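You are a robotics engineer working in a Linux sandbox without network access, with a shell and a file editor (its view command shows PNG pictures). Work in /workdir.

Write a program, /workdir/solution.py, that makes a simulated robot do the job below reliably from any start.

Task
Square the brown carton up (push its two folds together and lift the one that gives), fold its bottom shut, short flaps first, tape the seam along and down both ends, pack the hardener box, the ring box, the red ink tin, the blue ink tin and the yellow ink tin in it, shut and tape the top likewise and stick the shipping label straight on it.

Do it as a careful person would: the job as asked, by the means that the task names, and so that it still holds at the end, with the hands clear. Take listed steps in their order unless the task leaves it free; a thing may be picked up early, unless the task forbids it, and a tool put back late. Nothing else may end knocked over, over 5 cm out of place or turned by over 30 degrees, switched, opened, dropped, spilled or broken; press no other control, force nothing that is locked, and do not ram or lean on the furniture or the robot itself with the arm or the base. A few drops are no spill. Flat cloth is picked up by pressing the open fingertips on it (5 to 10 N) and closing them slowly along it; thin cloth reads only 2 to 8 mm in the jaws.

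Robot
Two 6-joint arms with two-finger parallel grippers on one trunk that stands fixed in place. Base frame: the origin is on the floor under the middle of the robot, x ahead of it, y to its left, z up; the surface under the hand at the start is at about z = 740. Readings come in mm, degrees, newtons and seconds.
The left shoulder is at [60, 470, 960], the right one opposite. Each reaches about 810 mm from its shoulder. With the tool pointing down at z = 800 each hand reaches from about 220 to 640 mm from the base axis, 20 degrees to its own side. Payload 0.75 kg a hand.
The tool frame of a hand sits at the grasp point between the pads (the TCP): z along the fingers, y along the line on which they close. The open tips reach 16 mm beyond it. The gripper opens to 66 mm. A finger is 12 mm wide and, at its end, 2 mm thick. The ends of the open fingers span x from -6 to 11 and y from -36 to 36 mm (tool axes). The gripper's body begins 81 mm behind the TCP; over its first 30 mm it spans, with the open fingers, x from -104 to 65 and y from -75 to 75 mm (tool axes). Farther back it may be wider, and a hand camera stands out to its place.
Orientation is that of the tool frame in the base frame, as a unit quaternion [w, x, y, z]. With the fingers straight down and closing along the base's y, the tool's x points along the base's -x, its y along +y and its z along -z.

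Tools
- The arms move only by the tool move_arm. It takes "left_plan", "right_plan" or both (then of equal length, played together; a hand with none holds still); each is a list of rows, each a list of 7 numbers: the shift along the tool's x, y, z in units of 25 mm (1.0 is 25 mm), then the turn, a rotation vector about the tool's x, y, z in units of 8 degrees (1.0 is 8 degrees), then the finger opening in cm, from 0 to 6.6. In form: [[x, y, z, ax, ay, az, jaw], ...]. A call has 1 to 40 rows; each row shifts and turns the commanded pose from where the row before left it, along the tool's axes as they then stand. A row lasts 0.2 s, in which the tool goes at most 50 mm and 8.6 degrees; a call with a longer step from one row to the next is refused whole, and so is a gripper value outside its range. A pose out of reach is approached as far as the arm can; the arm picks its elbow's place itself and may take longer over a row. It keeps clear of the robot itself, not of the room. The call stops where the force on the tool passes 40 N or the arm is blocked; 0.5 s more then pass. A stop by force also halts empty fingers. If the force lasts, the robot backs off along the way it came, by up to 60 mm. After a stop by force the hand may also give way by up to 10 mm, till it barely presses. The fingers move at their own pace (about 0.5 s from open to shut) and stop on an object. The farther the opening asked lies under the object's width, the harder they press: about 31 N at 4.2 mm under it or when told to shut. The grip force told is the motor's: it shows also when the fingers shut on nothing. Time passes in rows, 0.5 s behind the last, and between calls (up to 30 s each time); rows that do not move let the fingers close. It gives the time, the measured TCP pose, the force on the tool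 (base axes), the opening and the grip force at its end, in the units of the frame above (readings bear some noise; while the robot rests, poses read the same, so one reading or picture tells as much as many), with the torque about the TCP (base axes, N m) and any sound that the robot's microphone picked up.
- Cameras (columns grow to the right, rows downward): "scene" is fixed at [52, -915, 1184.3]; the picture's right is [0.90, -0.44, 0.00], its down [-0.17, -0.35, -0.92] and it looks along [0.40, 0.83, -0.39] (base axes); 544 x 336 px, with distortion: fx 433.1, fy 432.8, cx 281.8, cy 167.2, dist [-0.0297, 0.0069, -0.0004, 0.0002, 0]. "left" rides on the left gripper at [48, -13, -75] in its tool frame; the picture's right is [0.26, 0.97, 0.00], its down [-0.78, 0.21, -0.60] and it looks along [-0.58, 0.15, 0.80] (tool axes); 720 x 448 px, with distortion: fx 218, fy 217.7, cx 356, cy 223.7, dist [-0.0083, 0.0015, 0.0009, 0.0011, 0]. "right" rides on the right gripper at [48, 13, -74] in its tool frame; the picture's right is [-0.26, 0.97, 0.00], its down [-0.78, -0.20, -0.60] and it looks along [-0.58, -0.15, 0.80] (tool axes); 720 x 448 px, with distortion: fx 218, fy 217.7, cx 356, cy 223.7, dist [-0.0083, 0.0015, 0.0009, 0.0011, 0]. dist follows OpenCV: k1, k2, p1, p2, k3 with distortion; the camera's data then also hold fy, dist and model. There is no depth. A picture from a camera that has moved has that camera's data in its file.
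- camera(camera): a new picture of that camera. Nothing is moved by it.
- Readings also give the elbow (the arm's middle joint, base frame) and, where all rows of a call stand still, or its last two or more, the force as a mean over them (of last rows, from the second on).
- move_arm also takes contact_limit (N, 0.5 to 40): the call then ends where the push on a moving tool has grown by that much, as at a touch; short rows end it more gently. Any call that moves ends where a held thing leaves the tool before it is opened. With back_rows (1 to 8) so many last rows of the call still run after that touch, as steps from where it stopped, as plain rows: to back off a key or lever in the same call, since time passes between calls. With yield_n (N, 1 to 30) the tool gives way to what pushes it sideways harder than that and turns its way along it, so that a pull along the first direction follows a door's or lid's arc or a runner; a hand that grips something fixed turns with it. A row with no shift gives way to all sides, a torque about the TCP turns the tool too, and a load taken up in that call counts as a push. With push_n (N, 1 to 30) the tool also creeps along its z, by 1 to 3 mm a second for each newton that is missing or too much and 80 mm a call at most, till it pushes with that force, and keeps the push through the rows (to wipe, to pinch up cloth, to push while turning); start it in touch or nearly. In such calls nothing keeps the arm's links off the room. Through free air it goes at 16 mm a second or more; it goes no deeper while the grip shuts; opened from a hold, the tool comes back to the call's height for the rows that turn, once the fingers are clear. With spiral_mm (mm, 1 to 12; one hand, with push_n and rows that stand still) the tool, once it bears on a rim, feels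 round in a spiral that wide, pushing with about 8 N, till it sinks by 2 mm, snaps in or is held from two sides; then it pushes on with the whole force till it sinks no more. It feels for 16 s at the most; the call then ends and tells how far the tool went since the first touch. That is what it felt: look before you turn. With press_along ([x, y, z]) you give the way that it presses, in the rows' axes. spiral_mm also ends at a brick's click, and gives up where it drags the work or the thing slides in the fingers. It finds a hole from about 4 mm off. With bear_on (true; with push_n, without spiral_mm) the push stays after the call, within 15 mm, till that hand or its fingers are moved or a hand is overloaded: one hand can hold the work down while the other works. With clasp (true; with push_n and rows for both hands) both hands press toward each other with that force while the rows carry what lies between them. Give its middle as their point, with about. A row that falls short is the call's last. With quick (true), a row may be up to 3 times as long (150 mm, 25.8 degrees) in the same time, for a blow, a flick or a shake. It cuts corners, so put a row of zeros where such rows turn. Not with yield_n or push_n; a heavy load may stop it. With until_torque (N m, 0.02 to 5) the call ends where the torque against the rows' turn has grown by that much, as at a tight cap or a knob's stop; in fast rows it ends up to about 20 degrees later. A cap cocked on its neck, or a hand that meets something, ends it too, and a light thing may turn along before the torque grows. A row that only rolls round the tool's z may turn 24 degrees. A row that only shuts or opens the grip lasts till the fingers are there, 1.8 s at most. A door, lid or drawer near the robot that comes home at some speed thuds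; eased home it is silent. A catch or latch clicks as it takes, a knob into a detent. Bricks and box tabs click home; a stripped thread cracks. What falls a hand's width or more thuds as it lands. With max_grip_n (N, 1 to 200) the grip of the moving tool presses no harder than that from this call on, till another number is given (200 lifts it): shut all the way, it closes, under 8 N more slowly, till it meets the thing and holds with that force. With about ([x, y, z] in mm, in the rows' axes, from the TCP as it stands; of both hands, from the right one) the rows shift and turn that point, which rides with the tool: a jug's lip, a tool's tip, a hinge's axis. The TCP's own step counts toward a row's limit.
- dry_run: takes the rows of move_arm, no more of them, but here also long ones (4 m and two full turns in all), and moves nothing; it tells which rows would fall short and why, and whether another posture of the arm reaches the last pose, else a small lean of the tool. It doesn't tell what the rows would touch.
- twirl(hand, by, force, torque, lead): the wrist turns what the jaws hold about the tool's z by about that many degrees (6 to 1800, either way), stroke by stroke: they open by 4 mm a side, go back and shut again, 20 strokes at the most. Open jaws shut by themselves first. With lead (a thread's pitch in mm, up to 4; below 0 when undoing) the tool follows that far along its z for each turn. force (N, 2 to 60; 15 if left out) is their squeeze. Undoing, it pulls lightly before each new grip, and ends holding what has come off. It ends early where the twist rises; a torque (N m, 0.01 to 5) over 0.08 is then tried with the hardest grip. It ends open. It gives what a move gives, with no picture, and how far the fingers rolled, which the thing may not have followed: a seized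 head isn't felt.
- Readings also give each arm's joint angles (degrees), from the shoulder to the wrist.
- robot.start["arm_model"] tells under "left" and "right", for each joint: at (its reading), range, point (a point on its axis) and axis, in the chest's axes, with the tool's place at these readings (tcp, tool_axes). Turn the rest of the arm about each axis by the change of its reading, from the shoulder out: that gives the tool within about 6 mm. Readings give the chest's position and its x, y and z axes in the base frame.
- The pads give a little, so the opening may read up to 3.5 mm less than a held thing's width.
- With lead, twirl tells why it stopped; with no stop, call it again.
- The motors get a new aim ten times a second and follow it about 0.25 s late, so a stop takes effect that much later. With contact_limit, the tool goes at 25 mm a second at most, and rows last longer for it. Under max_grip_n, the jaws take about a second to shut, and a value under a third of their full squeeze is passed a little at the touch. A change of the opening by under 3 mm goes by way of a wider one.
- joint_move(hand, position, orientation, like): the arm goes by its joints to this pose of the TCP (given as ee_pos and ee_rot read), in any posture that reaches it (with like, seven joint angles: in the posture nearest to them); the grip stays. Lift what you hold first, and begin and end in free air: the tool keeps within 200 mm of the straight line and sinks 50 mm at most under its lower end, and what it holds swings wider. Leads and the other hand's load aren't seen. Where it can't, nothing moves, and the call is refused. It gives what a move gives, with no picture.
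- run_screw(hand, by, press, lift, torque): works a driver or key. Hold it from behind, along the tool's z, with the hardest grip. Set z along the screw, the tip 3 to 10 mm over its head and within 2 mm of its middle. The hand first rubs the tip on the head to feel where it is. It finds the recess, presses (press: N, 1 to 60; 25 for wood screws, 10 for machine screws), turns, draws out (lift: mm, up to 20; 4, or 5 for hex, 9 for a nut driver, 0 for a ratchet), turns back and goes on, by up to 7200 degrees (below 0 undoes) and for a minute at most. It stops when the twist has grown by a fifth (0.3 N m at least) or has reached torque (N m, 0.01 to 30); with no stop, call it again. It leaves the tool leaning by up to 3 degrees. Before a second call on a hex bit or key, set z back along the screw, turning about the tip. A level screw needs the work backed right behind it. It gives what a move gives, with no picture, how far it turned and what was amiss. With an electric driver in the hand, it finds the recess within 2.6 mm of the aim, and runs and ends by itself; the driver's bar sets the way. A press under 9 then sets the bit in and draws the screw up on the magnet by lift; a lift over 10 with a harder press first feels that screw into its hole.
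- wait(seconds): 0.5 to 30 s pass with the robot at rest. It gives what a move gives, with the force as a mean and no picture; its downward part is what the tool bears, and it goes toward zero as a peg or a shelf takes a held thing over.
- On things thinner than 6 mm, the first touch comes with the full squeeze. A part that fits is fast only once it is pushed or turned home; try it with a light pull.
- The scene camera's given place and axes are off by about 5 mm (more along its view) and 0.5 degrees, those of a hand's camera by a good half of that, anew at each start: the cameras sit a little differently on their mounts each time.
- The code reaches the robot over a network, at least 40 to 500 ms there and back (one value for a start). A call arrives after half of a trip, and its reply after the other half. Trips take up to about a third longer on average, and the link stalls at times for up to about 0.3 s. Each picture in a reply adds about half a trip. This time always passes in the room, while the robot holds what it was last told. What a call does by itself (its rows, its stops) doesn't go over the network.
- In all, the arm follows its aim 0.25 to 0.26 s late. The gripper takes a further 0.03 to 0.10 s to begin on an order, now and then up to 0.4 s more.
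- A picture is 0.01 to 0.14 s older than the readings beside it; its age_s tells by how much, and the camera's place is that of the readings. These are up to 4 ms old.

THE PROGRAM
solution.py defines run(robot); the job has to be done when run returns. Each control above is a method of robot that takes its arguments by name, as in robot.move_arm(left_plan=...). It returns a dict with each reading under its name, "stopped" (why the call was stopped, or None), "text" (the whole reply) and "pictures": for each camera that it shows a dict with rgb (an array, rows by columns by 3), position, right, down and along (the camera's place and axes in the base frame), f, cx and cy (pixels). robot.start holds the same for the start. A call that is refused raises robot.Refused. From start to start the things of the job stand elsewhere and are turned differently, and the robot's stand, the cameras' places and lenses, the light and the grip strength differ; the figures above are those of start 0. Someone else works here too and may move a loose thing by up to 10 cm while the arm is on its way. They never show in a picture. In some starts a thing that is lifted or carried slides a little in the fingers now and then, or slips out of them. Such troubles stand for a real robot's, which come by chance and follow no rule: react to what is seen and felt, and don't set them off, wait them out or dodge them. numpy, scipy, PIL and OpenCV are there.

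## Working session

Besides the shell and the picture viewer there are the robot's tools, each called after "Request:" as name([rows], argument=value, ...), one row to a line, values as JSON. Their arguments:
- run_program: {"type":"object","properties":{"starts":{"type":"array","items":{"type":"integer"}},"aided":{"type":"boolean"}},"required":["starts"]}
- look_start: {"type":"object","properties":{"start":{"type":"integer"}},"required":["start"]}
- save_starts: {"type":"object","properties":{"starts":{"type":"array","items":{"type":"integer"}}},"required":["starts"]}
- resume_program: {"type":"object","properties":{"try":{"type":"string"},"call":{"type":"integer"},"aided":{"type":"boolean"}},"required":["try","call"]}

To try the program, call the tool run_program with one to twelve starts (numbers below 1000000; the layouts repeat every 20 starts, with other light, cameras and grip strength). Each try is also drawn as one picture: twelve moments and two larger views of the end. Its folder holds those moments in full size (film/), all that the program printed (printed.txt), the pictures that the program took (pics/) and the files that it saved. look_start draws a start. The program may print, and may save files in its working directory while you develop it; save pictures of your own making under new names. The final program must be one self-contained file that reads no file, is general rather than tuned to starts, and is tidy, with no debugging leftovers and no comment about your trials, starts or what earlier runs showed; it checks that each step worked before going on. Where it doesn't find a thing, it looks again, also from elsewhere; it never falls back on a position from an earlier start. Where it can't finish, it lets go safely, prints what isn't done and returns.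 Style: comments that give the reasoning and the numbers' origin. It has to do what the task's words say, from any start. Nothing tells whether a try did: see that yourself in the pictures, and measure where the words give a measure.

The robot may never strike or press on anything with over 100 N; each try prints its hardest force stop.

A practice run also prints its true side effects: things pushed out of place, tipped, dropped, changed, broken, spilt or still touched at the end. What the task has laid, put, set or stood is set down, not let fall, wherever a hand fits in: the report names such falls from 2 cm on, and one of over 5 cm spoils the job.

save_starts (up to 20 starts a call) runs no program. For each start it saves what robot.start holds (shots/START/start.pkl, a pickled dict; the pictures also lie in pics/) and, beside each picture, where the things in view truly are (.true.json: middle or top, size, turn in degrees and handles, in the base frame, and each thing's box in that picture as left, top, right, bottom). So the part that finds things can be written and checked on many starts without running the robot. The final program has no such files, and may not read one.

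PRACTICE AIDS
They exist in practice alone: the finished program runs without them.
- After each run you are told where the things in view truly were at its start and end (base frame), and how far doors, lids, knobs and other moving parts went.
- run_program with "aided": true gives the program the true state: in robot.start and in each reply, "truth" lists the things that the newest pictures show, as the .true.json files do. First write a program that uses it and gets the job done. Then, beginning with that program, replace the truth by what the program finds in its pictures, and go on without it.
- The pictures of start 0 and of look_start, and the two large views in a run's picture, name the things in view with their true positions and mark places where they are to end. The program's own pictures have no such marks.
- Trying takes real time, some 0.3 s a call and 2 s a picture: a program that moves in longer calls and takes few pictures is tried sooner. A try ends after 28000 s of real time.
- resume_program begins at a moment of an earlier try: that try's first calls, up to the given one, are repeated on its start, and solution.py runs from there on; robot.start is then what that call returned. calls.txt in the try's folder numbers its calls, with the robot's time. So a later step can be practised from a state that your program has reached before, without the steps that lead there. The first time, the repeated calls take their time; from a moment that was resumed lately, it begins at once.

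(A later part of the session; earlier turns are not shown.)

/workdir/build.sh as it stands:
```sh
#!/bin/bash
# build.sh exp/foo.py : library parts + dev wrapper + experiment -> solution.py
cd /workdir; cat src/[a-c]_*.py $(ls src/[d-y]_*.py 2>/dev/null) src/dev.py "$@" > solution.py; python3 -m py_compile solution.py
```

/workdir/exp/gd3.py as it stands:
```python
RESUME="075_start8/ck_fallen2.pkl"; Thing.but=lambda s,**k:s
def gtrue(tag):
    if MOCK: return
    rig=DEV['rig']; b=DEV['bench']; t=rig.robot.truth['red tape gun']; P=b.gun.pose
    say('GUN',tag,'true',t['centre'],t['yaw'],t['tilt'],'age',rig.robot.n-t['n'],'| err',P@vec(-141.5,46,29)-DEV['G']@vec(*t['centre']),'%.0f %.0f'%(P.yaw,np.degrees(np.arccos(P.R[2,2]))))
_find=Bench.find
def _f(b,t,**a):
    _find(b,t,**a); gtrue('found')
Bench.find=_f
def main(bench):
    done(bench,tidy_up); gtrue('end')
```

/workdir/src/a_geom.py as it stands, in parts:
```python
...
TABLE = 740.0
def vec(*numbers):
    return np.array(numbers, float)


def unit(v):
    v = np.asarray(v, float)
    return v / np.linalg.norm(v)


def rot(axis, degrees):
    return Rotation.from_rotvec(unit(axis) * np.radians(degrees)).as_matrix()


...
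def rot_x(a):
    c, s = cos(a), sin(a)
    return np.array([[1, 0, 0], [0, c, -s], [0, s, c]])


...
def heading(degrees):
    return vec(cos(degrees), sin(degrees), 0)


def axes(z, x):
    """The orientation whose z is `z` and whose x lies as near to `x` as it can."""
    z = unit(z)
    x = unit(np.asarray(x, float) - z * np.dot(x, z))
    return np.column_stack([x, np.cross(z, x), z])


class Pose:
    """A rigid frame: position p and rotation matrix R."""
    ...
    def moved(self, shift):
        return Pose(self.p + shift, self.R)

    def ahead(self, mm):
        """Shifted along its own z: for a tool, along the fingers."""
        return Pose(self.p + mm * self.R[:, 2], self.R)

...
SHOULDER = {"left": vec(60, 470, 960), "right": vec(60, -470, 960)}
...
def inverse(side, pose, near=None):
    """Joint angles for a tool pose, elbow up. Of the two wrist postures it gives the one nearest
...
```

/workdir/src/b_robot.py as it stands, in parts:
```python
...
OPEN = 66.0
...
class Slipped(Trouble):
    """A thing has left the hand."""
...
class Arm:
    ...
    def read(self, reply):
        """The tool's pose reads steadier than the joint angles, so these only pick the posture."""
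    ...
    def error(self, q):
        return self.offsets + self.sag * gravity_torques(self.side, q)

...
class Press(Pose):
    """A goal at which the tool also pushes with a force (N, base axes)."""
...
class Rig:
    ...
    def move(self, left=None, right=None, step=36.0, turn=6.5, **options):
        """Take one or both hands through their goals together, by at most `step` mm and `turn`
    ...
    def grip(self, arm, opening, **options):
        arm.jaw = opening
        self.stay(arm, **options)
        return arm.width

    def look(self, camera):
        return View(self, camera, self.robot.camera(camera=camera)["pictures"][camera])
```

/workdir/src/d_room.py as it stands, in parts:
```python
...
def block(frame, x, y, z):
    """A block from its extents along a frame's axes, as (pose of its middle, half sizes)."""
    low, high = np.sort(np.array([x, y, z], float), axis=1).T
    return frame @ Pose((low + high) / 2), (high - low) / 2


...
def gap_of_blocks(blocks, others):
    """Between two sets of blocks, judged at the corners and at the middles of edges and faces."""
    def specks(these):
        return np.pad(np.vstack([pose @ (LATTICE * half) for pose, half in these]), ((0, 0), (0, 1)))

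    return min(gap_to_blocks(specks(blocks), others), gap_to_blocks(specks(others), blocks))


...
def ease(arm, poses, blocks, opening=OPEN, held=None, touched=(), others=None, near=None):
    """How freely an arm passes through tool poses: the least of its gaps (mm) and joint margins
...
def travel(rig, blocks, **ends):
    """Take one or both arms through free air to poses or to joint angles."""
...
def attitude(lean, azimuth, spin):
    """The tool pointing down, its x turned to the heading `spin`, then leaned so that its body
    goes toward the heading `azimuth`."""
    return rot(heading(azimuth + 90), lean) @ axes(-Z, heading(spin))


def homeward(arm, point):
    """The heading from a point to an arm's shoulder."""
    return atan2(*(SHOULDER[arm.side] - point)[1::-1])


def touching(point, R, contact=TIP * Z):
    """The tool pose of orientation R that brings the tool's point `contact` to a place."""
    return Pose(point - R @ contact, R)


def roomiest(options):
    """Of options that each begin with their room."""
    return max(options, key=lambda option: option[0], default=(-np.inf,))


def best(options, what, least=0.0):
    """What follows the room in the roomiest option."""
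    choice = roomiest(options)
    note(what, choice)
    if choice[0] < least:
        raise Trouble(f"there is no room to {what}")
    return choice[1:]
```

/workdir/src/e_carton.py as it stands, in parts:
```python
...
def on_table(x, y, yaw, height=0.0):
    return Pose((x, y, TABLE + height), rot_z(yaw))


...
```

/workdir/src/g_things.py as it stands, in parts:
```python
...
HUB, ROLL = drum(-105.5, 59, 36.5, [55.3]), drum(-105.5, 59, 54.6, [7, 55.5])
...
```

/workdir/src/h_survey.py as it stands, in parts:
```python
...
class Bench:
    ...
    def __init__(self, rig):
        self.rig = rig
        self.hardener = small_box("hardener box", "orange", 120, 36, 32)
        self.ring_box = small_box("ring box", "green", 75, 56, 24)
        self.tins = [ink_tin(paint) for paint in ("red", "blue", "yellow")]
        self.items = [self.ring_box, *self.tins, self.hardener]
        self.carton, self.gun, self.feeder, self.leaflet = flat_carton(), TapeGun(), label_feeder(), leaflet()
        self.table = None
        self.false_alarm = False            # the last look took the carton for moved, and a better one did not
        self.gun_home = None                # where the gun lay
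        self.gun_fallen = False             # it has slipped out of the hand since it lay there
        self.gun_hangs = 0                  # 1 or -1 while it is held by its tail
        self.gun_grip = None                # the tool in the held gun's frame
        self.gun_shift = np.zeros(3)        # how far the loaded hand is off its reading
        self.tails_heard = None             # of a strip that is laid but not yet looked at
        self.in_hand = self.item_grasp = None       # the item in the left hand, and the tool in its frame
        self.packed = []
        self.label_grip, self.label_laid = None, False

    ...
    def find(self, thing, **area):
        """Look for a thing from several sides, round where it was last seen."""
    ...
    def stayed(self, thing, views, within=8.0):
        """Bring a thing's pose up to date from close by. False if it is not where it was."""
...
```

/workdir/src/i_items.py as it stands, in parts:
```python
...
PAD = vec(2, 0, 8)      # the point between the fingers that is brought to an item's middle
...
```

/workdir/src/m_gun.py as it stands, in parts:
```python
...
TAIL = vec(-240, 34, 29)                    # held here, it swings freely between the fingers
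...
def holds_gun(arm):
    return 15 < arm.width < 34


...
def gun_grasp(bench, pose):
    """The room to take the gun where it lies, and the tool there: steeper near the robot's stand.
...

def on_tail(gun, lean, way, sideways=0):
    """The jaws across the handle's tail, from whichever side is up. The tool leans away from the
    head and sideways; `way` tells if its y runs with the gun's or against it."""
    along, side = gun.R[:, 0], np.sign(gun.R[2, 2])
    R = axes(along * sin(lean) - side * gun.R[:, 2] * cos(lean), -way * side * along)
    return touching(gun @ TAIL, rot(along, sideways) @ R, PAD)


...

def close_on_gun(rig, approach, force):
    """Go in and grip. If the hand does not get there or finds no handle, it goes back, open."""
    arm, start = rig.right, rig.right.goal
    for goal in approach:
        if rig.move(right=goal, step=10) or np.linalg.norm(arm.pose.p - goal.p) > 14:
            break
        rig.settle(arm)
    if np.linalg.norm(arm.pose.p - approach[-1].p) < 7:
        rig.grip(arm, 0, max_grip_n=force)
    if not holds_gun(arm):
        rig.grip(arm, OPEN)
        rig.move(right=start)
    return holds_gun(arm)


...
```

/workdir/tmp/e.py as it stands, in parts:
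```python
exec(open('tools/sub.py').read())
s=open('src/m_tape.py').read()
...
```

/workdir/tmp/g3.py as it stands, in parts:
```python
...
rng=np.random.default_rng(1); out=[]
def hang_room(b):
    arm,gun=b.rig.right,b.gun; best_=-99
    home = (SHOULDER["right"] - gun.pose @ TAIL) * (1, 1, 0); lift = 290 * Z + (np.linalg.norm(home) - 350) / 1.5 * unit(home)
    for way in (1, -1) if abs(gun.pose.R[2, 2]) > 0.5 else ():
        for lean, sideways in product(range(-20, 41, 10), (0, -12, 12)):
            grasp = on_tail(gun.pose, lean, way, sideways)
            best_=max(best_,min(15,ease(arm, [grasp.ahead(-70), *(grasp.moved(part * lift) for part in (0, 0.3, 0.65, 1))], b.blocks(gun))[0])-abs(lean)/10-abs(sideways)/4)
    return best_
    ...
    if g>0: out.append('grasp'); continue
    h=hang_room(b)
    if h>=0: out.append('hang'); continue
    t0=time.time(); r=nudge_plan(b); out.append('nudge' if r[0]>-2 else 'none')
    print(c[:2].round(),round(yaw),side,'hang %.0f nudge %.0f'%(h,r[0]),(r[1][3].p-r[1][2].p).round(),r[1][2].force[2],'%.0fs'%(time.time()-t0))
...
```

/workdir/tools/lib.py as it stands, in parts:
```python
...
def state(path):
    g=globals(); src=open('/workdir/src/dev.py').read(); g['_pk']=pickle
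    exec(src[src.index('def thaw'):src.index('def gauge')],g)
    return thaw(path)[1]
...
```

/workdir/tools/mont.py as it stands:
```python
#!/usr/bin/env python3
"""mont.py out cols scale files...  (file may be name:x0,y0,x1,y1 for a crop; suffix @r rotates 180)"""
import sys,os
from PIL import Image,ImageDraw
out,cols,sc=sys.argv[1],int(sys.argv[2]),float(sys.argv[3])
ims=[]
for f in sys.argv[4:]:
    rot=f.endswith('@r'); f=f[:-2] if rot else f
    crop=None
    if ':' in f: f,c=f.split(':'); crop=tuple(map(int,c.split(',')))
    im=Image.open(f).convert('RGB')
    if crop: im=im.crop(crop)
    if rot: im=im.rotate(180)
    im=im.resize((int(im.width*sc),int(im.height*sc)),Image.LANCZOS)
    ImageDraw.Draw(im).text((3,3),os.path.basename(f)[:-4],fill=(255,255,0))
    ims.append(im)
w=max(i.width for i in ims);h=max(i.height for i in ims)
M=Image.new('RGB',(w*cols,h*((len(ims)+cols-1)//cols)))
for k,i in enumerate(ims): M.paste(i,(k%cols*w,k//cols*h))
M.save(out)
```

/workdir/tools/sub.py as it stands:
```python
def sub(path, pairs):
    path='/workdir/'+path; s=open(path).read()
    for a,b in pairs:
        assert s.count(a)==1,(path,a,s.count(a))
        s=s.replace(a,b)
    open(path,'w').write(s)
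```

```bash
cd /workdir && python3 - <<'EOF'
exec(open('tools/sub.py').read())
s=open('src/m_gun.py').read()
a=s.index('def on_tail'); b=s.index('def close_on_gun')
new='''def on_tail(gun, lean, hold):
    """The jaws on the handle's tail, closing along a line that is turned by `hold` round it from the
    gun's y. The tool comes from above and leans away from the head."""
    across = gun.R @ rot_x(hold) @ Y
    down = unit(across[2] * across - Z)
    along = rot(across, lean * np.sign(np.cross(across, down) @ gun.R[:, 0])) @ down
    return touching(gun @ TAIL, axes(along, np.cross(across, along)), PAD)


def laying_gun(gun, hold):
    """The tool as the hanging gun is swung head first toward its place and goes down round its roller.
    Held by the handle's edges it lands on edge, and is then rolled past the 33 degrees at which it tips."""
    on_edge = hold % 180
    way = [on_tail(gun, lean, hold + on_edge).moved(ahead * gun.R[:, 0] + up * Z) for lean, ahead, up in
           ((0, 130, 290), (25, 160, 280), (50, 190, 270), (50, 190, 230), (45, 120, 200), (35, 60, 150), (22, 20, 85), (12, 2, 15))]
    return [*way, on_tail(gun, 10, hold + 0.4 * on_edge).moved(on_edge / 15 * Z)]


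def laying_plan(bench, hold):
    """The room to lay the hanging gun down where it can be taken, that place and the first joint angles."""
    blocks, options = bench.blocks(bench.gun), []
    for place in product((300, 350, 400), (-600, -520, -440, -360), range(-45, 46, 15)):
        pose = on_table(*place) @ Pose(TAIL * (-1, -1, 0))
        room, q = ease(bench.rig.right, laying_gun(pose, hold), blocks, 30)
        if room > 0:
            swept = block(pose, (-292, 70), (-30, 115), (0, 60))
            room = min(room, gap_of_blocks([swept], blocks), gun_grasp(bench, pose)[0] + 8)
        options.append((room - abs(place[2]) / 30, pose, q))
    return roomiest(options)


def lay_gun_down(bench):
    rig, arm = bench.rig, bench.rig.right
    pose, q = best([laying_plan(bench, bench.gun_hangs)], "lay the tape gun down", -3)
    travel(rig, bench.blocks(bench.gun), right=q - arm.error(q))
    *down, last = laying_gun(pose, bench.gun_hangs)
    rig.move(right=down, step=10)
    bench.gun.pose, bench.gun_hangs, arm.load, arm.held = pose, 0, 0.0, None
    rig.move(right=last, step=6)
    rig.grip(arm, OPEN)
    rig.move(right=last.ahead(-80), step=12)
    bench.find(bench.gun)


def nudge_gun(bench):
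    """With shut fingers, draw a gun that cannot be gripped where it lies toward the free middle of
    the hand's reach: by pressing on its roll, else by pushing the side of its handle."""
    rig, arm, gun, options = bench.rig, bench.rig.right, bench.gun, []
    wheel, across = gun.pose @ ROLL.mean(0), heading(gun.pose.yaw + 90)
    inward = unit((vec(430, -440, 0) - wheel) * (1, 1, 0))
    across *= np.sign(across @ inward)
    strokes = [(wheel + 27 * Z, 90 * inward, 12), (gun.pose @ TAIL - 30 * across, 110 * across, 0)]
    for start, shift, push in strokes[int(abs(gun.pose.R[2, 2]) < 0.9):]:
        for lean, swerve, spin in product((-10, 10, 30) if push else (10, 30, 50), (0, -40, 40), range(0, 360, 45)):
            R = attitude(lean, homeward(arm, start) + swerve, spin)
            first, last = touching(start, R), touching(start + shift, R)
            way = [first.moved(60 * Z), first.moved(8 * Z), Press(first, -push * Z), Press(last, -push * Z), last.moved(60 * Z)]
            room, q = ease(arm, way, bench.blocks(gun), 0, touched=gun.blocks)
            options.append((min(room, 8 + push - lean / 20 - abs(swerve) / 40), way, q))
    way, q = best(options, "get at the tape gun", -2)
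    rig.grip(arm, 0, max_grip_n=15)
    travel(rig, bench.blocks(), right=q - arm.error(q))
    if bench.stayed(gun, [rig.look("right"), rig.look("scene")], within=20):
        rig.move(right=way, step=6)
        bench.find(gun)


def hang_plan(bench):
    """The room to lift the gun by its tail, the tool's lean and hold, the lift and the first joint angles."""
    gun, options = bench.gun, []
    home = (SHOULDER["right"] - gun.pose @ TAIL) * (1, 1, 0)
    lift = (TABLE + 320 - (gun.pose @ TAIL)[2]) * Z + (np.linalg.norm(home) - 350) / 1.5 * unit(home)
    for hold in (90, 180, 270, 360):
        if abs((gun.pose.R @ rot_x(hold))[2, 1]) < 0.75:
            laying_room = laying_plan(bench, hold)[0]
            for lean, askew in product(range(-20, 41, 10), (0, -12, 12)):
                grasp = on_tail(gun.pose, lean, hold + askew)
                way = [grasp.ahead(-90), *(grasp.moved(part * lift) for part in (0, 0.3, 0.65, 1))]
                room, q = ease(bench.rig.right, way, bench.blocks(gun), touched=gun.blocks)
                options.append((min(room, laying_room, 15 - abs(lean) / 10 - abs(askew) / 4), lean, hold, askew, lift, q))
    return roomiest(options)


def hang_gun(bench):
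    """Lift a gun that cannot be taken as it lies by its tail, so that it hangs head down."""
    rig, arm, gun, plan = bench.rig, bench.rig.right, bench.gun, hang_plan(bench)
    if plan[0] < 2:
        return nudge_gun(bench)
    lean, hold, askew, lift, q = best([plan], "pick the tape gun up")
    arm.jaw = OPEN
    travel(rig, bench.blocks(), right=q - arm.error(q))
    if not bench.stayed(gun, [rig.look("right"), rig.look("scene")], within=20):
        return
    grasp = on_tail(gun.pose, lean, hold + askew)
    if close_on_gun(rig, [grasp.ahead(-35), grasp], 16):       # at half the grip it hangs within 20 degrees of plumb
        bench.gun_hangs, arm.load, arm.load_point = hold, 4.0, PAD
        rig.move(right=grasp.moved(lift), step=10)
        arm.held = np.array([(0, 0, 140, 70), (0, 0, 220, 40)], float)
        if not holds_gun(arm):
            raise Slipped(gun)


'''
open('src/m_gun.py','w').write(s[:a]+new+s[b:])
sub('src/h_survey.py',[('# 1 or -1 while it is held by its tail','# the hold, while it hangs by its tail')])
s=open('tmp/g3.py').read()
a=s.index('def hang_room'); b=s.index('n=0\n')
s=s[:a]+s[b:]
s=s.replace("h=hang_room(b)","h=hang_plan(b)[0]").replace("h>=0","h>=2")
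s=s[:s.index("    t0=time.time(); r=nudge")]+"    out.append('nudge'); print(c[:2].round(),round(yaw),side,'hang %.0f'%h)\nimport collections; print(collections.Counter(out))\nfor hold in (90,180,270,360): r=laying_plan(b,hold); print(hold,r[0],r[1]@TAIL,r[1].yaw,r[2])\n"
s=s.replace("n<70","n<50")
open('tmp/g3.py','w').write(s)
EOF
time python3 tmp/g3.py; ./build.sh exp/gd3.py
```

```text
[ 477. -304.] -43 0 hang 0
[ 498. -321.] -49 -90 hang -12
[ 350. -253.] -134 0 hang -16
[ 610. -529.] -153 -90 hang -11
[ 513. -238.] -12 0 hang -1
[ 356. -307.] -54 180 hang -5
Counter({'hang': 37, 'grasp': 7, 'nudge': 6})
90 18.5 [ 300. -440.  769.] -45.0 [ -10.4   -4.5   93.9   -0.    90.6 -145.4]
180 19.0 [ 350. -600.  769.] 29.999999999999996 [ -9.3   9.2  76.9  -0.   93.9 140.7]
270 20.0 [ 350. -600.  769.] 0.0 [-17.1  16.8  66.1  -0.   97.1 -17.1]
360 20.0 [ 350. -600.  769.] 0.0 [-17.1  16.8  66.1  -0.   97.1 -17.1]
real	3m11.137s
user	2m25.846s
sys	0m0.723s
```

Request:
resume_program(try="075_start8", call=96, aided=true)

```text
start 8: the program ran to its end; ended at 918 s after 395 calls; force stops 0; side effects: none; picture: runs/079_start8/film.png
truly, at the start (base frame, mm): brown carton middle [446.0, -192.0, 742.0], turned -73.0 degrees; hardener box middle [358.0, 187.0, 756.0], turned 148.0 degrees; brown carton inside top [404.0, -206.0, 823.0], turned -73.0 degrees; ring box middle [403.0, -2.0, 752.0], turned 42.0 degrees; ink tin middle [298.0, 9.0, 760.0], turned -1.0 degrees; ink tin middle [330.0, 94.0, 760.0], turned -4.0 degrees; ink tin middle [418.0, 90.0, 760.0], turned -13.0 degrees; shipping label middle [601.0, 41.0, 815.0], turned -124.0 degrees; brown carton back bottom flap middle [407.0, -372.0, 751.0], turned to 0.0 degrees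 (shut 90.0, open 0.0); brown carton back wall middle [494.0, -345.0, 751.0], turned to 178.0 degrees (shut 90.0, open 0.0); brown carton front bottom flap middle [359.0, -220.0, 742.0], turned to 0.0 degrees (shut 90.0, open 0.0); brown carton left bottom flap middle [354.0, -190.0, 748.0], turned to 0.0 degrees (shut 90.0, open 0.0); brown carton right bottom flap middle [420.0, -400.0, 745.0], turned to -0.0 degrees (shut 90.0, open 0.0); brown carton left wall middle [437.0, -164.0, 748.0], turned to 2.0 degrees (shut 90.0, open 0.0); brown carton right wall middle [503.0, -374.0, 745.0], turned to 2.0 degrees (shut 90.0, open 0.0); brown carton back top flap middle [581.0, -317.0, 751.0], turned to 0.0 degrees (shut 90.0, open 0.0)
truly, at the end (base frame, mm): brown carton middle [442.0, -311.0, 742.0], turned -140.0 degrees; hardener box middle [358.0, 187.0, 756.0], turned 148.0 degrees; brown carton inside top [413.0, -276.0, 823.0], turned -140.0 degrees; ring box middle [403.0, -2.0, 752.0], turned 42.0 degrees; ink tin middle [298.0, 9.0, 760.0], turned -1.0 degrees; ink tin middle [330.0, 94.0, 760.0], turned -4.0 degrees; ink tin middle [418.0, 90.0, 760.0], turned -13.0 degrees; shipping label middle [601.0, 41.0, 815.0], turned -124.0 degrees; red tape gun middle [522.0, -581.0, 786.0], turned 17.0 degrees; brown carton back top flap middle [377.0, -483.0, 751.0], turned to 0.4 degrees (shut 90.0, open 0.0); brown carton right top flap middle [351.0, -499.0, 745.0], turned to -0.0 degrees (shut 90.0, open 0.0); brown carton right wall middle [295.0, -432.0, 745.0], turned to 2.0 degrees (shut 90.0, open 0.0); brown carton back wall middle [318.0, -413.0, 751.0], turned to 178.0 degrees (shut 90.0, open 0.0); brown carton front top flap middle [500.0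, -381.0, 742.0], turned to 0.0 degrees (shut 90.0, open 0.0); brown carton left top flap middle [521.0, -359.0, 748.0], turned to 0.3 degrees (shut 90.0, open 0.0); brown carton back bottom flap middle [260.0, -342.0, 751.0], turned to -0.0 degrees (shut 90.0, open 0.0)
truly, parts that move: brown carton back bottom flap turns from 90 (shut) to 0 (open) degrees: 0 at the start, 0 to 0 on the way, -0 at the end; brown carton back wall turns from 90 (shut) to 0 (open) degrees: 178 at the start, 178 to 178 on the way, 178 at the end; brown carton front bottom flap turns from 90 (shut) to 0 (open) degrees: 0 at the start, 0 to 0.3 on the way, 0.3 at the end; brown carton left bottom flap turns from 90 (shut) to 0 (open) degrees: 0 at the start, 0 to 0 on the way, 0 at the end; brown carton right bottom flap turns from 90 (shut) to 0 (open) degrees: -0 at the start, -0 to 0.4 on the way, 0.4 at the end; brown carton left wall turns from 90 (shut) to 0 (open) degrees: 2 at the start, 2 to 2 on the way, 2 at the end; brown carton right wall turns from 90 (shut) to 0 (open) degrees: 2 at the start, 2 to 2 on the way, 2 at the end; brown carton back top flap turns from 90 (shut) to 0 (open) degrees: 0 at the start, 0 to 0.4 on the way, 0.4 at the end
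Trouble: the right arm does not reach that far.
Trouble: the right arm does not reach that far.
Trouble: the tape gun could not be picked up.
Trouble: the tape gun could not be picked up.
```

```bash
cd /workdir && grep -v -E "\. look|options|\. find" runs/079_start8/dev.txt | cut -c1-170 | head -70
```

```text
[96 255s]  . pick the tape gun up 10.20 0 180 0 [ 15.3   8.5 291. ] [  29.    5.  123.   -0.   52. -151.]
[99 264s]  . tape gun 0.01 [-0.2 -1.   0. ]
[108 292s] GUN found true [521.0, -152.0, 827.0] 78.00 90 age 0 | err [1.9 4.6 1.6] 78 90
[108 292s]  . pick the tape gun up 15.00 0 90 0 [-98.9 -58.2 149.5] [ 31.  37.  45.   0.  98. -47.]
[111 305s]  . tape gun 0.60 [-0.1 -1.3  0. ]
[120 318s]  . pick the tape gun up 15.00 0 90 0 [-98.2 -57.6 149.5] [ 31.  36.  46.   0.  98. -47.]
[123 324s]  . tape gun 0.65 [-5.   1.8  0. ]
[130 339s]  . lay the tape gun down 19.50 P[ 641. -571.  740.]z[0.0, 0.0, 1.0]y15 [-12.  25.  54.  -0. 101. 153.]
[134 362s] TROUBLE line  done tidy_up take_gun lay_gun_down move <run_path>.Trouble: the right arm does not reach that far
[139 366s]  . tape gun 0.13 [ 11.5 -14.    0. ]
[150 401s] GUN found true [349.0, -621.0, 789.0] -165.00 90 age 0 | err [-1.7  4.6  4.5] -166 89
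[150 401s]  . pick the tape gun up 15.00 0 90 0 [-31.5  10.5 288.7] [-18.  17. 106.  -1.  57. 148.]
[153 413s]  . tape gun 0.41 [ 2.5 -0.1  0. ]
[161 430s]  . lay the tape gun down 19.50 P[ 641. -571.  740.]z[0.0, 0.0, 1.0]y15 [-12.  25.  54.  -0. 101. 153.]
[164 443s] TROUBLE line  done tidy_up take_gun lay_gun_down move <run_path>.Trouble: the right arm does not reach that far
[169 448s]  . tape gun 0.16 [13.7 -6.7  0. ]
[180 482s] GUN found true [514.0, -574.0, 786.0] 15.00 90 age 0 | err [-0.7  4.  -3.5] 15 90
[180 482s]  . pick the tape gun up 14.00 10 90 0 [-18.8   6.7 298.9] [-25.   9. 120.  10.  43. 133.]
[183 493s]  . tape gun 0.44 [  7.  -10.8   0. ]
[191 505s]  . pick the tape gun up 14.00 10 90 0 [-20.8   7.4 298.9] [-25.  10. 120.   9.  43. 137.]
[194 508s]  . tape gun 0.42 [0.8 0.7 0. ]
[201 519s]  . pick the tape gun up 14.00 10 90 0 [-21.7   7.7 298.9] [-25.  10. 120.   9.  43. 136.]
[204 522s]  . tape gun 0.43 [-0.6  0.1  0. ]
[211 533s]  . pick the tape gun up 14.00 10 90 0 [-21.8   7.8 298.9] [-25.  10. 120.   9.  43. 136.]
[214 536s]  . tape gun 0.45 [0.1 0.2 0. ]
[221 547s]  . pick the tape gun up 14.00 10 90 0 [-22.1   7.9 298.9] [-25.  10. 119.   9.  43. 136.]
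[224 550s]  . tape gun 0.45 [-0.1 -0.2  0. ]
[229 559s]  . pick the tape gun up 14.00 10 90 0 [-22.1   8.  298.9] [-25.  10. 119.   9.  43. 136.]
[232 562s]  . tape gun 0.45 [ 0.4 -0.6  0. ]
[240 574s]  . pick the tape gun up 14.00 10 90 0 [-22.6   8.2 298.9] [-25.  10. 119.   9.  43. 135.]
[243 578s]  . tape gun 0.45 [0.4 0.4 0. ]
[250 588s]  . pick the tape gun up 14.00 10 90 0 [-22.5   8.1 298.9] [-25.  10. 119.   9.  43. 136.]
[253 592s]  . tape gun 0.44 [ 0.8 -0.2  0. ]
[260 602s]  . pick the tape gun up 14.00 10 90 0 [-22.4   8.  298.9] [-25.  10. 119.   9.  43. 136.]
[263 606s]  . tape gun 0.43 [ 0.  -1.3  0. ]
[269 616s]  . pick the tape gun up 14.00 10 90 0 [-23.3   8.5 298.9] [-25.  10. 119.   9.  43. 135.]
[272 619s]  . tape gun 0.41 [-4.4 -1.7  0. ]
[278 629s]  . pick the tape gun up 14.00 10 90 0 [-20.6   7.6 298.9] [-26.  10. 120.   9.  43. 135.]
[281 632s]  . tape gun 0.43 [-1.6 -1.1  0. ]
[287 642s]  . pick the tape gun up 14.00 10 90 0 [-20.2   7.6 298.9] [-26.  10. 120.  10.  43. 135.]
[290 645s]  . tape gun 0.42 [ 0.3 -0.9  0. ]
[298 657s]  . pick the tape gun up 14.00 10 90 0 [-21.2   8.1 298.9] [-26.  10. 120.  10.  43. 134.]
[301 660s]  . tape gun 0.44 [1.5 0.7 0. ]
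[308 671s]  . pick the tape gun up 14.00 10 90 0 [-21.7   8.2 298.9] [-26.  10. 119.  10.  43. 134.]
[311 674s]  . tape gun 0.44 [-0.9 -1.5  0. ]
[317 684s]  . pick the tape gun up 14.00 10 90 0 [-21.1   8.  298.9] [-26.  10. 120.  10.  43. 134.]
[320 687s]  . tape gun 0.44 [1.  0.5 0. ]
[327 698s] TROUBLE line  done tidy_up take_gun <run_path>.Trouble: the tape gun could not be picked up
[329 700s]  . pick the tape gun up 14.00 10 90 0 [-22.4   8.6 298.9] [-26.  10. 119.  10.  43. 134.]
[332 703s]  . tape gun 0.44 [1.4 1.6 0. ]
[340 715s]  . pick the tape gun up 14.00 10 90 0 [-23.2   8.8 298.9] [-26.  11. 119.  10.  44. 134.]
[343 718s]  . tape gun 0.43 [-1.8 -1.5  0. ]
[348 727s]  . pick the tape gun up 14.00 10 90 0 [-21.9   8.4 298.9] [-26.  10. 119.  10.  43. 134.]
[351 731s]  . tape gun 0.43 [-0.4  0.5  0. ]
[358 741s]  . pick the tape gun up 14.00 10 90 0 [-22.5   8.7 298.9] [-26.  10. 119.  10.  44. 133.]
[361 744s]  . tape gun 0.45 [-0.  -0.4  0. ]
[368 755s]  . pick the tape gun up 14.00 10 90 0 [-23.    8.9 298.9] [-27.  11. 119.  10.  44. 133.]
[371 758s]  . tape gun 0.42 [ 0.3 -0.5  0. ]
[377 768s]  . pick the tape gun up 14.00 10 90 0 [-24.1   9.5 298.9] [-27.  11. 118.  10.  44. 132.]
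[380 772s]  . tape gun 0.45 [1.3 0.6 0. ]
[387 782s]  . pick the tape gun up 14.00 10 90 0 [-24.4   9.5 298.9] [-27.  11. 118.  10.  44. 132.]
[390 785s]  . tape gun 0.45 [1.2 1.4 0. ]
[398 797s]  . pick the tape gun up 14.00 10 90 0 [-25.4   9.8 298.9] [-27.  11. 118.  10.  44. 132.]
[401 800s]  . tape gun 0.43 [ 0.4 -0.3  0. ]
[408 811s]  . pick the tape gun up 14.00 10 90 0 [-24.7   9.5 298.9] [-26.  11. 118.  10.  44. 133.]
[411 814s]  . tape gun 0.41 [-0.1 -0.3  0. ]
[418 824s]  . pick the tape gun up 14.00 10 90 0 [-24.5   9.4 298.9] [-26.  11. 118.  10.  44. 133.]
[421 827s]  . tape gun 0.45 [-0.   0.8  0. ]
[428 837s]  . pick the tape gun up 14.00 10 90 0 [-24.6   9.4 298.9] [-26.  11. 118.  10.  44. 133.]
[431 839s]  . tape gun 0.45 [-0.2 -0.3  0. ]
```

```bash
cd /workdir && cat tools/calls.py; python3 tools/calls.py runs/079_start8 right 112-120 124-136 154-166 195-201 | cut -c1-200; ls runs/079_start8/c1[3-9]*.png | tr '\n' ' '; python3 tools/mont.py tmp/m.png 3 0.7 runs/079_start8/c11[01]*.png runs/079_start8/c17[0-4]*.png runs/079_start8/c19[34]*.png
```

```text
exec(open('/workdir/tools/lib.py').read())
run,side=sys.argv[1:3]; st,L=load('/workdir/runs/'+run)
for rg in sys.argv[3:]:
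    a,b=map(int,rg.split('-'))
    for e in L:
        r=e['reply']
        if a<=e['n']<=b and side+'_joint angles' in r:
            q=np.delete(r[side+'_joint angles'],2); P=forward(side,q)
            print(e['n'],len(e['kw'].get(side+'_plan',[])),P.p.round(),P.R[:,2].round(2).tolist(),q.round(),'w',r[side+'_width'],'F',np.round(r[side+'_wrist_force']),(r['stopped'] or '')[:20])
runs/079_start8/c138_right.png runs/079_start8/c139_scene.png runs/079_start8/c140_scene.png runs/079_start8/c142_right.png runs/079_start8/c144_right.png runs/079_start8/c146_right.png runs/079_start8/c148_right.png runs/079_start8/c150_right.png runs/079_start8/c152_right.png runs/079_start8/c153_scene.png runs/079_start8/c168_right.png runs/079_start8/c169_scene.png runs/079_start8/c170_scene.png runs/079_start8/c172_right.png runs/079_start8/c174_right.png runs/079_start8/c176_right.png runs/079_start8/c178_right.png runs/079_start8/c180_right.png runs/079_start8/c182_right.png runs/079_start8/c183_scene.png runs/079_start8/c193_right.png runs/079_start8/c194_scene.png Traceback (most recent call last):
  File "/workdir/tools/calls.py", line 2, in <module>
    run,side=sys.argv[1:3]; st,L=load('/workdir/runs/'+run)
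                                 ~~~~^^^^^^^^^^^^^^^^^^^^^^
  File "<string>", line 5, in load
FileNotFoundError: [Errno 2] No such file or directory: '/workdir/runs/runs/079_start8/log.pkl'
```

View /workdir/tmp/m.png

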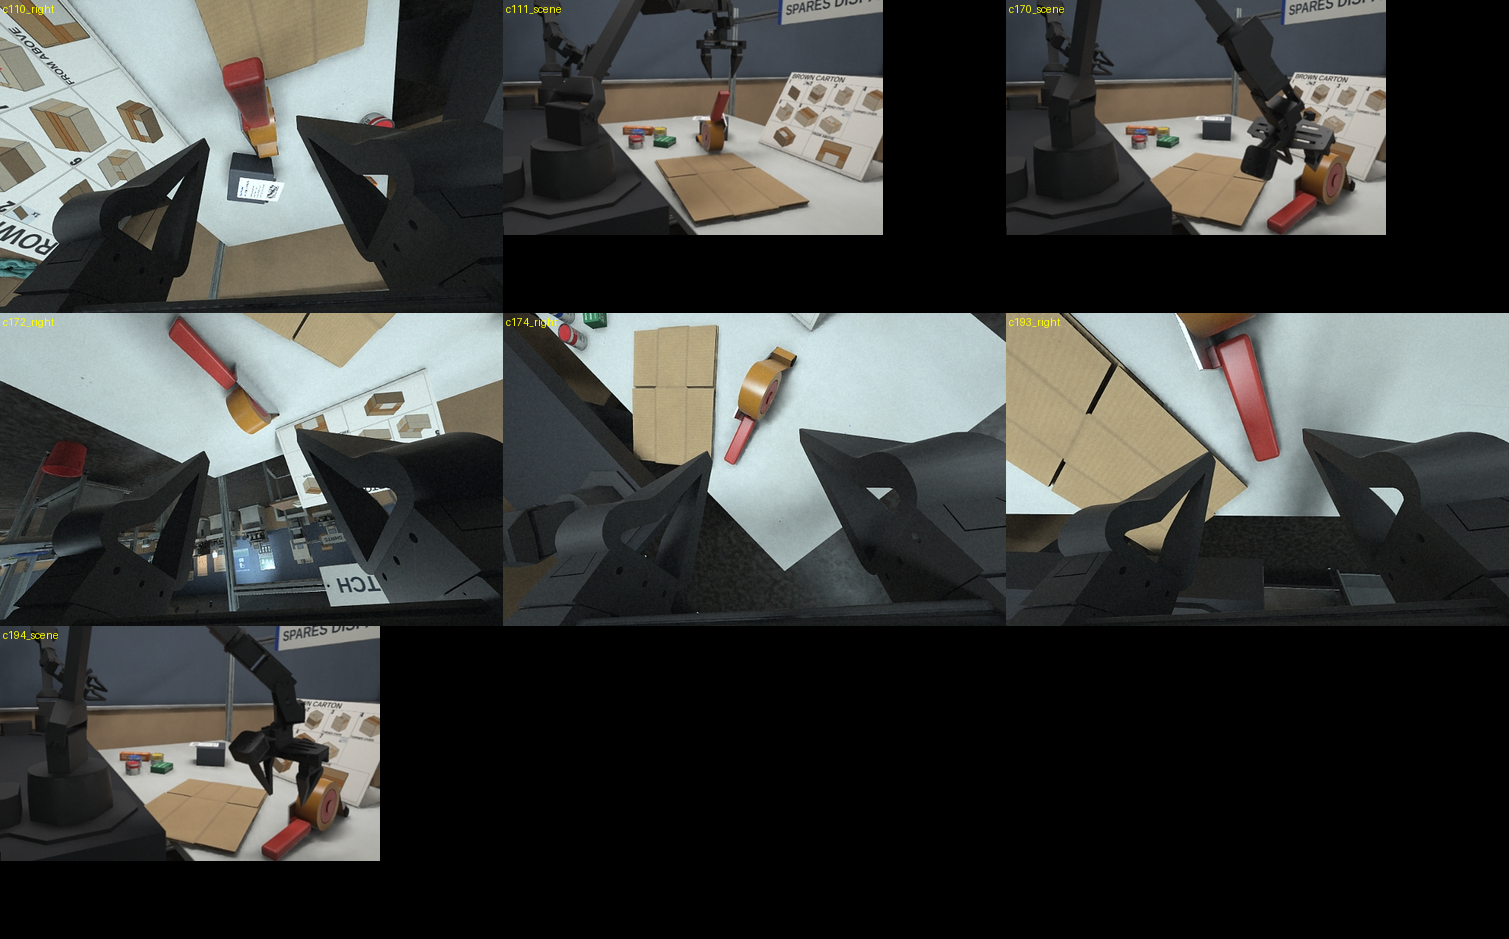

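```bash
cd /workdir && python3 tools/calls.py 079_start8 right 112-120 124-136 154-166 195-201 | cut -c1-200; python3 - <<'EOF'
exec(open('/workdir/tools/lib.py').read())
note=lambda *a:None
b=state('075_start8/ck_fallen2.pkl')['bench']
for hold in (90,270):
    r=laying_plan(b,hold); q=r[2]
    for P in laying_gun(r[1],hold): q=inverse('right',P,q); print(q.round(),P.p.round())
EOF
```

```text
112 6 [ 510. -200.  946.] [0.02, -0.01, -1.0] [ 31.  36.  58.  -1.  85. -52.] w 65.8 F [8. 5. 1.] 
113 2 [ 511. -201.  951.] [0.01, -0.0, -1.0] [ 31.  36.  58.  -0.  86. -51.] w 65.8 F [ 1.  2. -3.] 
114 2 [ 511. -202.  953.] [0.01, 0.01, -1.0] [ 31.  36.  58.   0.  86. -51.] w 65.8 F [ 2.  1. -2.] 
115 4 [ 512. -203.  921.] [0.02, 0.01, -1.0] [ 31.  36.  63.   0.  80. -51.] w 65.8 F [1. 1. 2.] 
116 2 [ 510. -205.  914.] [0.0, -0.01, -1.0] [ 31.  37.  63.  -0.  80. -51.] w 65.8 F [-4. -3.  0.] 
117 2 [ 512. -201.  917.] [0.01, 0.01, -1.0] [ 31.  37.  63.   0.  80. -51.] w 65.8 F [-2. -2. -2.] 
118 1 [ 512. -201.  918.] [0.02, 0.01, -1.0] [ 31.  36.  63.   0.  80. -51.] w 34.0 F [-2. -0.  0.] 
119 1 [ 513. -201.  919.] [0.02, 0.01, -1.0] [ 31.  36.  63.   0.  80. -51.] w 66.0 F [-2. -1. -2.] 
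120 3 [ 512. -200. 1011.] [0.03, 0.02, -1.0] [ 31.  36.  46.   0.  96. -51.] w 66.0 F [-7. -5. -2.] 
124 6 [ 515. -200.  957.] [0.03, 0.02, -1.0] [ 31.  36.  57.   0.  86. -54.] w 66.0 F [-1.  1.  2.] 
125 2 [ 513. -205.  949.] [-0.0, 0.0, -1.0] [ 30.  36.  57.   0.  87. -54.] w 66.0 F [-4. -2. -0.] 
126 2 [ 516. -204.  951.] [0.02, 0.0, -1.0] [ 30.  36.  57.  -0.  86. -54.] w 66.0 F [ 4.  3. -1.] 
127 4 [ 516. -203.  920.] [0.03, 0.01, -1.0] [ 30.  36.  62.  -0.  80. -54.] w 66.0 F [1. 1. 2.] 
128 2 [ 515. -203.  917.] [0.01, 0.01, -1.0] [ 30.  37.  62.   0.  80. -54.] w 66.0 F [-7. -4. -2.] 
129 1 [ 516. -201.  918.] [0.01, 0.01, -1.0] [ 30.  37.  61.   0.  80. -54.] w 33.8 F [-0. -1.  1.] 
130 19 [ 416. -260. 1067.] [0.01, 0.01, -1.0] [ 30.  10.  76.   0.  94. -54.] w 33.8 F [ 4.  3. -3.] 
131 40 [ 525. -472. 1075.] [0.03, 0.01, -1.0] [-1. 21. 58.  1. 99. 96.] w 33.8 F [-7. -1. -8.] 
132 14 [ 532. -563. 1073.] [0.04, 0.01, -1.0] [-12.  25.  52.   1. 101. 149.] w 33.8 F [-8.  2. -8.] 
133 40 [ 427. -601.  842.] [0.34, 0.08, -0.94] [-26.  12. 123.  26.  32. 115.] w 33.8 F [1. 1. 3.] 
134 5 [ 421. -605.  799.] [0.25, 0.05, -0.97] [-25.  19. 122.  19.  28. 121.] w 33.8 F [-2.  2.  2.] 
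135 0 [ 421. -605.  798.] [0.25, 0.05, -0.97] [-25.  19. 122.  19.  28. 121.] w 33.8 F [-2.  2.  2.] 
136 3 [ 428. -604.  798.] [0.26, 0.06, -0.96] [-25.  20. 121.  20.  29. 120.] w 53.8 F [-4.  1.  1.] 
154 6 [ 453. -597.  815.] [0.03, -0.02, -1.0] [-18.  24. 106.  -0.  48. 144.] w 65.8 F [1. 1. 1.] 
155 2 [ 448. -599.  813.] [0.02, -0.02, -1.0] [-18.  24. 107.  -1.  47. 144.] w 65.8 F [ 5. -1. -2.] 
156 2 [ 445. -598.  813.] [0.01, -0.02, -1.0] [-18.  24. 107.  -1.  48. 145.] w 65.8 F [ 4.  0. -2.] 
157 4 [ 447. -600.  779.] [0.01, -0.02, -1.0] [-18.  29. 107.  -1.  43. 145.] w 65.8 F [1. 0. 2.] 
158 2 [ 446. -600.  778.] [0.02, -0.01, -1.0] [-18.  29. 108.  -1.  43. 144.] w 65.8 F [ 2.  1. -0.] 
159 2 [ 444. -600.  777.] [0.01, -0.02, -1.0] [-18.  29. 108.  -1.  42. 145.] w 65.8 F [ 4. -1. -2.] 
160 1 [ 444. -600.  778.] [0.02, -0.02, -1.0] [-18.  28. 108.  -1.  42. 145.] w 33.8 F [ 4. -1. -0.] 
161 29 [ 414. -589. 1067.] [0.02, -0.02, -1.0] [-18.   2.  87.  -1.  90. 144.] w 33.8 F [-0.  0. -7.] 
162 6 [ 528. -568. 1069.] [0.03, -0.01, -1.0] [-12.  25.  54.  -0. 100. 151.] w 33.8 F [-8.  1. -8.] 
163 40 [ 413. -602.  836.] [0.32, 0.07, -0.94] [-27.  11. 125.  24.  30. 115.] w 33.8 F [ 0. -1.  0.] 
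164 5 [ 405. -604.  794.] [0.22, 0.04, -0.97] [-25.  18. 124.  17.  28. 122.] w 33.8 F [-4.  2. -0.] 
165 0 [ 405. -604.  794.] [0.22, 0.04, -0.97] [-25.  18. 124.  16.  28. 122.] w 33.8 F [-4.  1.  0.] 
166 1 [ 416. -606.  801.] [0.24, 0.05, -0.97] [-25.  18. 122.  18.  29. 121.] w 53.8 F [-3.  2.  0.] 
195 6 [ 415. -603.  801.] [0.18, 0.03, -0.98] [-24.  19. 120.  11.  33. 131.] w 66.0 F [-3.  1.  1.] 
196 2 [ 418. -604.  803.] [0.18, 0.03, -0.98] [-24.  19. 120.  11.  33. 131.] w 66.0 F [-3.  1.  1.] 
197 4 [ 424. -603.  770.] [0.18, 0.04, -0.98] [-23.  25. 119.  13.  28. 129.] w 66.0 F [-3.  2.  2.] 
198 2 [ 423. -602.  768.] [0.18, 0.03, -0.98] [-23.  25. 119.  12.  28. 130.] w 66.0 F [-2. -0.  2.] 
199 1 [ 423. -602.  768.] [0.17, 0.03, -0.98] [-23.  25. 119.  12.  28. 130.] w 34.3 F [-2.  0.  1.] 
200 1 [ 424. -602.  768.] [0.18, 0.03, -0.98] [-23.  25. 119.  12.  28. 130.] w 66.0 F [-0. -0.  1.] 
201 3 [ 408. -603.  857.] [0.18, 0.03, -0.98] [-24.  10. 120.   9.  42. 134.] w 66.0 F [-1.  1. -1.] 
[-12.  25.  54.  -0. 101. 153.] [ 524. -567. 1067.]
[-15.  12.  78.  13.  68. 147.] [ 550. -560. 1055.]
[-18.   8.  98.  43.  38. 121.] [ 576. -553. 1043.]
[-18.  10. 102.  50.  33. 112.] [ 576. -553. 1003.]
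[-24.   3. 115.  51.  35. 106.] [ 509. -571.  973.]
[-27.   2. 123.  42.  36. 107.] [ 452. -586.  924.]
[-27.   7. 125.  27.  34. 117.] [ 415. -596.  861.]
[-25.  18. 125.  16.  29. 126.] [ 398. -600.  791.]
[  4.  30. 138.  75. -51.  84.] [ 395. -595.  779.]
[-17.  17.  66.  -0.  97. -17.] [ 482. -600. 1067.]
[-20.   5.  88.   9.  64. -22.] [ 508. -600. 1057.]
[-22.   0. 107.  35.  30. -46.] [ 535. -600. 1046.]
[-22.   3. 111.  44.  24. -56.] [ 535. -600. 1006.]
[-26.  -5. 124.  46.  26. -62.] [ 466. -600.  976.]
[-29.  -7. 133.  37.  28. -58.] [ 407. -600.  927.]
[-29.  -1. 136.  23.  27. -48.] [ 369. -600.  862.]
[-27.  12. 135.  15.  22. -40.] [ 352. -600.  792.]
[  8.  30. 139.  93. -55. -96.] [ 351. -593.  780.]
```

```bash
cd /workdir && python3 - <<'EOF'
exec(open('tools/sub.py').read())
sub('src/m_gun.py',[('return 15 < arm.width < 34','return 15 < arm.width < 38      # its handle measures 22 by 34'),
('''    return [*way, on_tail(gun, 10, hold + 0.4 * on_edge).moved(on_edge / 15 * Z)]
''','''    return way + [on_tail(gun, 10, hold + part * on_edge).moved(on_edge / 15 * Z) for part in (0.85, 0.7, 0.55, 0.4)]
'''),
('''    *down, last = laying_gun(pose, bench.gun_hangs)
    rig.move(right=down, step=10)
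''','''    way = laying_gun(pose, bench.gun_hangs)
    rig.move(right=way[:-4], step=10)
'''),
('''    rig.move(right=last, step=6)
    rig.grip(arm, OPEN)
    rig.move(right=last.ahead(-80), step=12)
''','''    rig.move(right=way[-4:], step=6, turn=3)
    rig.grip(arm, OPEN)
    rig.move(right=way[-1].ahead(-80), step=12)
'''),
('ease(bench.rig.right, laying_gun(pose, hold), blocks, 30)','ease(bench.rig.right, [*way, way[-1].ahead(-80)], blocks, 30)'),
('''        room, q = ease(bench.rig.right, [*way''','''        way = laying_gun(pose, hold)
        room, q = ease(bench.rig.right, [*way''')])
exec(open('/workdir/tools/lib.py').read())
note=lambda *a:None
b=state('075_start8/ck_fallen2.pkl')['bench']
for hold in (90,270):
    r=laying_plan(b,hold); q=r[2]; print(r[0],r[1].yaw)
    for P in laying_gun(r[1],hold)[::2]: q=inverse('right',P,q); print(q.round(),P.p.round())
EOF
./build.sh exp/gd3.py
```

```text
8.009459042065686 -45.0
[ -23.   -0.   89.   -0.   91. -158.] [ 391. -611. 1067.]
[ -15.  -14.  122.  -44.   34. -121.] [ 429. -649. 1043.]
[  -8.  -18.  138.  -52.   33. -105.] [ 380. -600.  973.]
[  -2.  -12.  150.  -31.   30. -112.] [ 311. -531.  861.]
[   2.   11.  143.  -31.   33. -106.] [ 299. -516.  782.]
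[ 13.  27. 128. -34.  61. -99.] [ 301. -514.  781.]
17.29973145499389 -45.0
[-27.  29.  47.  -0. 104.  18.] [ 493. -693. 1067.]
[-23.   8.  96. -33.  32.  43.] [ 531. -731. 1046.]
[-19.   3. 115. -43.  27.  59.] [ 482. -682.  976.]
[-17.   7. 126. -21.  29.  45.] [ 413. -613.  862.]
[-12.  23. 119. -27.  40.  53.] [ 402. -599.  783.]
[ -2.  36. 106. -40.  67.  65.] [ 404. -597.  781.]
```

Request:
resume_program(try="075_start8", call=96, aided=true)

```text
start 8: the program ran to its end; ended at 533 s after 131 calls; force stops 0; side effects: none; picture: runs/080_start8/film.png
truly, at the start (base frame, mm): brown carton middle [446.0, -192.0, 742.0], turned -73.0 degrees; hardener box middle [358.0, 187.0, 756.0], turned 148.0 degrees; brown carton inside top [404.0, -206.0, 823.0], turned -73.0 degrees; ring box middle [403.0, -2.0, 752.0], turned 42.0 degrees; ink tin middle [298.0, 9.0, 760.0], turned -1.0 degrees; ink tin middle [330.0, 94.0, 760.0], turned -4.0 degrees; ink tin middle [418.0, 90.0, 760.0], turned -13.0 degrees; shipping label middle [601.0, 41.0, 815.0], turned -124.0 degrees; brown carton back bottom flap middle [407.0, -372.0, 751.0], turned to 0.0 degrees (shut 90.0, open 0.0); brown carton back wall middle [494.0, -345.0, 751.0], turned to 178.0 degrees (shut 90.0, open 0.0); brown carton front bottom flap middle [359.0, -220.0, 742.0], turned to 0.0 degrees (shut 90.0, open 0.0); brown carton left bottom flap middle [354.0, -190.0, 748.0], turned to 0.0 degrees (shut 90.0, open 0.0); brown carton right bottom flap middle [420.0, -400.0, 745.0], turned to -0.0 degrees (shut 90.0, open 0.0); brown carton left wall middle [437.0, -164.0, 748.0], turned to 2.0 degrees (shut 90.0, open 0.0); brown carton right wall middle [503.0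, -374.0, 745.0], turned to 2.0 degrees (shut 90.0, open 0.0); brown carton back top flap middle [581.0, -317.0, 751.0], turned to 0.0 degrees (shut 90.0, open 0.0)
truly, at the end (base frame, mm): brown carton middle [422.0, -287.0, 746.0], turned -98.0 degrees; hardener box middle [358.0, 187.0, 756.0], turned 148.0 degrees; brown carton inside top [378.0, -284.0, 827.0], turned -98.0 degrees; ring box middle [403.0, -2.0, 752.0], turned 42.0 degrees; ink tin middle [298.0, 9.0, 760.0], turned -1.0 degrees; ink tin middle [330.0, 94.0, 760.0], turned -4.0 degrees; ink tin middle [418.0, 90.0, 760.0], turned -13.0 degrees; shipping label middle [601.0, 41.0, 815.0], turned -124.0 degrees; red tape gun middle [509.0, -591.0, 774.0], turned 14.0 degrees; brown carton right top flap middle [483.0, -488.0, 742.0], turned to -0.0 degrees (shut 90.0, open 0.0); brown carton back top flap middle [491.0, -458.0, 749.0], turned to 0.4 degrees (shut 90.0, open 0.0); brown carton right wall middle [396.0, -476.0, 742.0], turned to 2.0 degrees (shut 90.0, open 0.0); brown carton back wall middle [400.0, -446.0, 749.0], turned to 178.0 degrees (shut 90.0, open 0.0); brown carton right bottom flap middle [310.0, -463.0, 742.0], turned to 0.3 degrees (shut 90.0, open 0.0); brown carton back bottom flap middle [310.0, -433.0, 750.0], turned to -0.0 degrees (shut 90.0, open 0.0); brown carton front top flap middle [513.0, -300.0, 746.0], turned to -0.0 degrees (shut 90.0, open 0.0)
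truly, parts that move: brown carton back bottom flap turns from 90 (shut) to 0 (open) degrees: 0 at the start, 0 to 0 on the way, -0 at the end; brown carton back wall turns from 90 (shut) to 0 (open) degrees: 178 at the start, 178 to 178 on the way, 178 at the end; brown carton front bottom flap turns from 90 (shut) to 0 (open) degrees: 0 at the start, 0 to 0.3 on the way, 0.3 at the end; brown carton left bottom flap turns from 90 (shut) to 0 (open) degrees: 0 at the start, 0 to 0 on the way, 0 at the end; brown carton right bottom flap turns from 90 (shut) to 0 (open) degrees: -0 at the start, -0 to 0.4 on the way, 0.3 at the end; brown carton left wall turns from 90 (shut) to 0 (open) degrees: 2 at the start, 2 to 2 on the way, 2 at the end; brown carton right wall turns from 90 (shut) to 0 (open) degrees: 2 at the start, 2 to 2 on the way, 2 at the end; brown carton back top flap turns from 90 (shut) to 0 (open) degrees: 0 at the start, 0 to 0.5 on the way, 0.4 at the end
```

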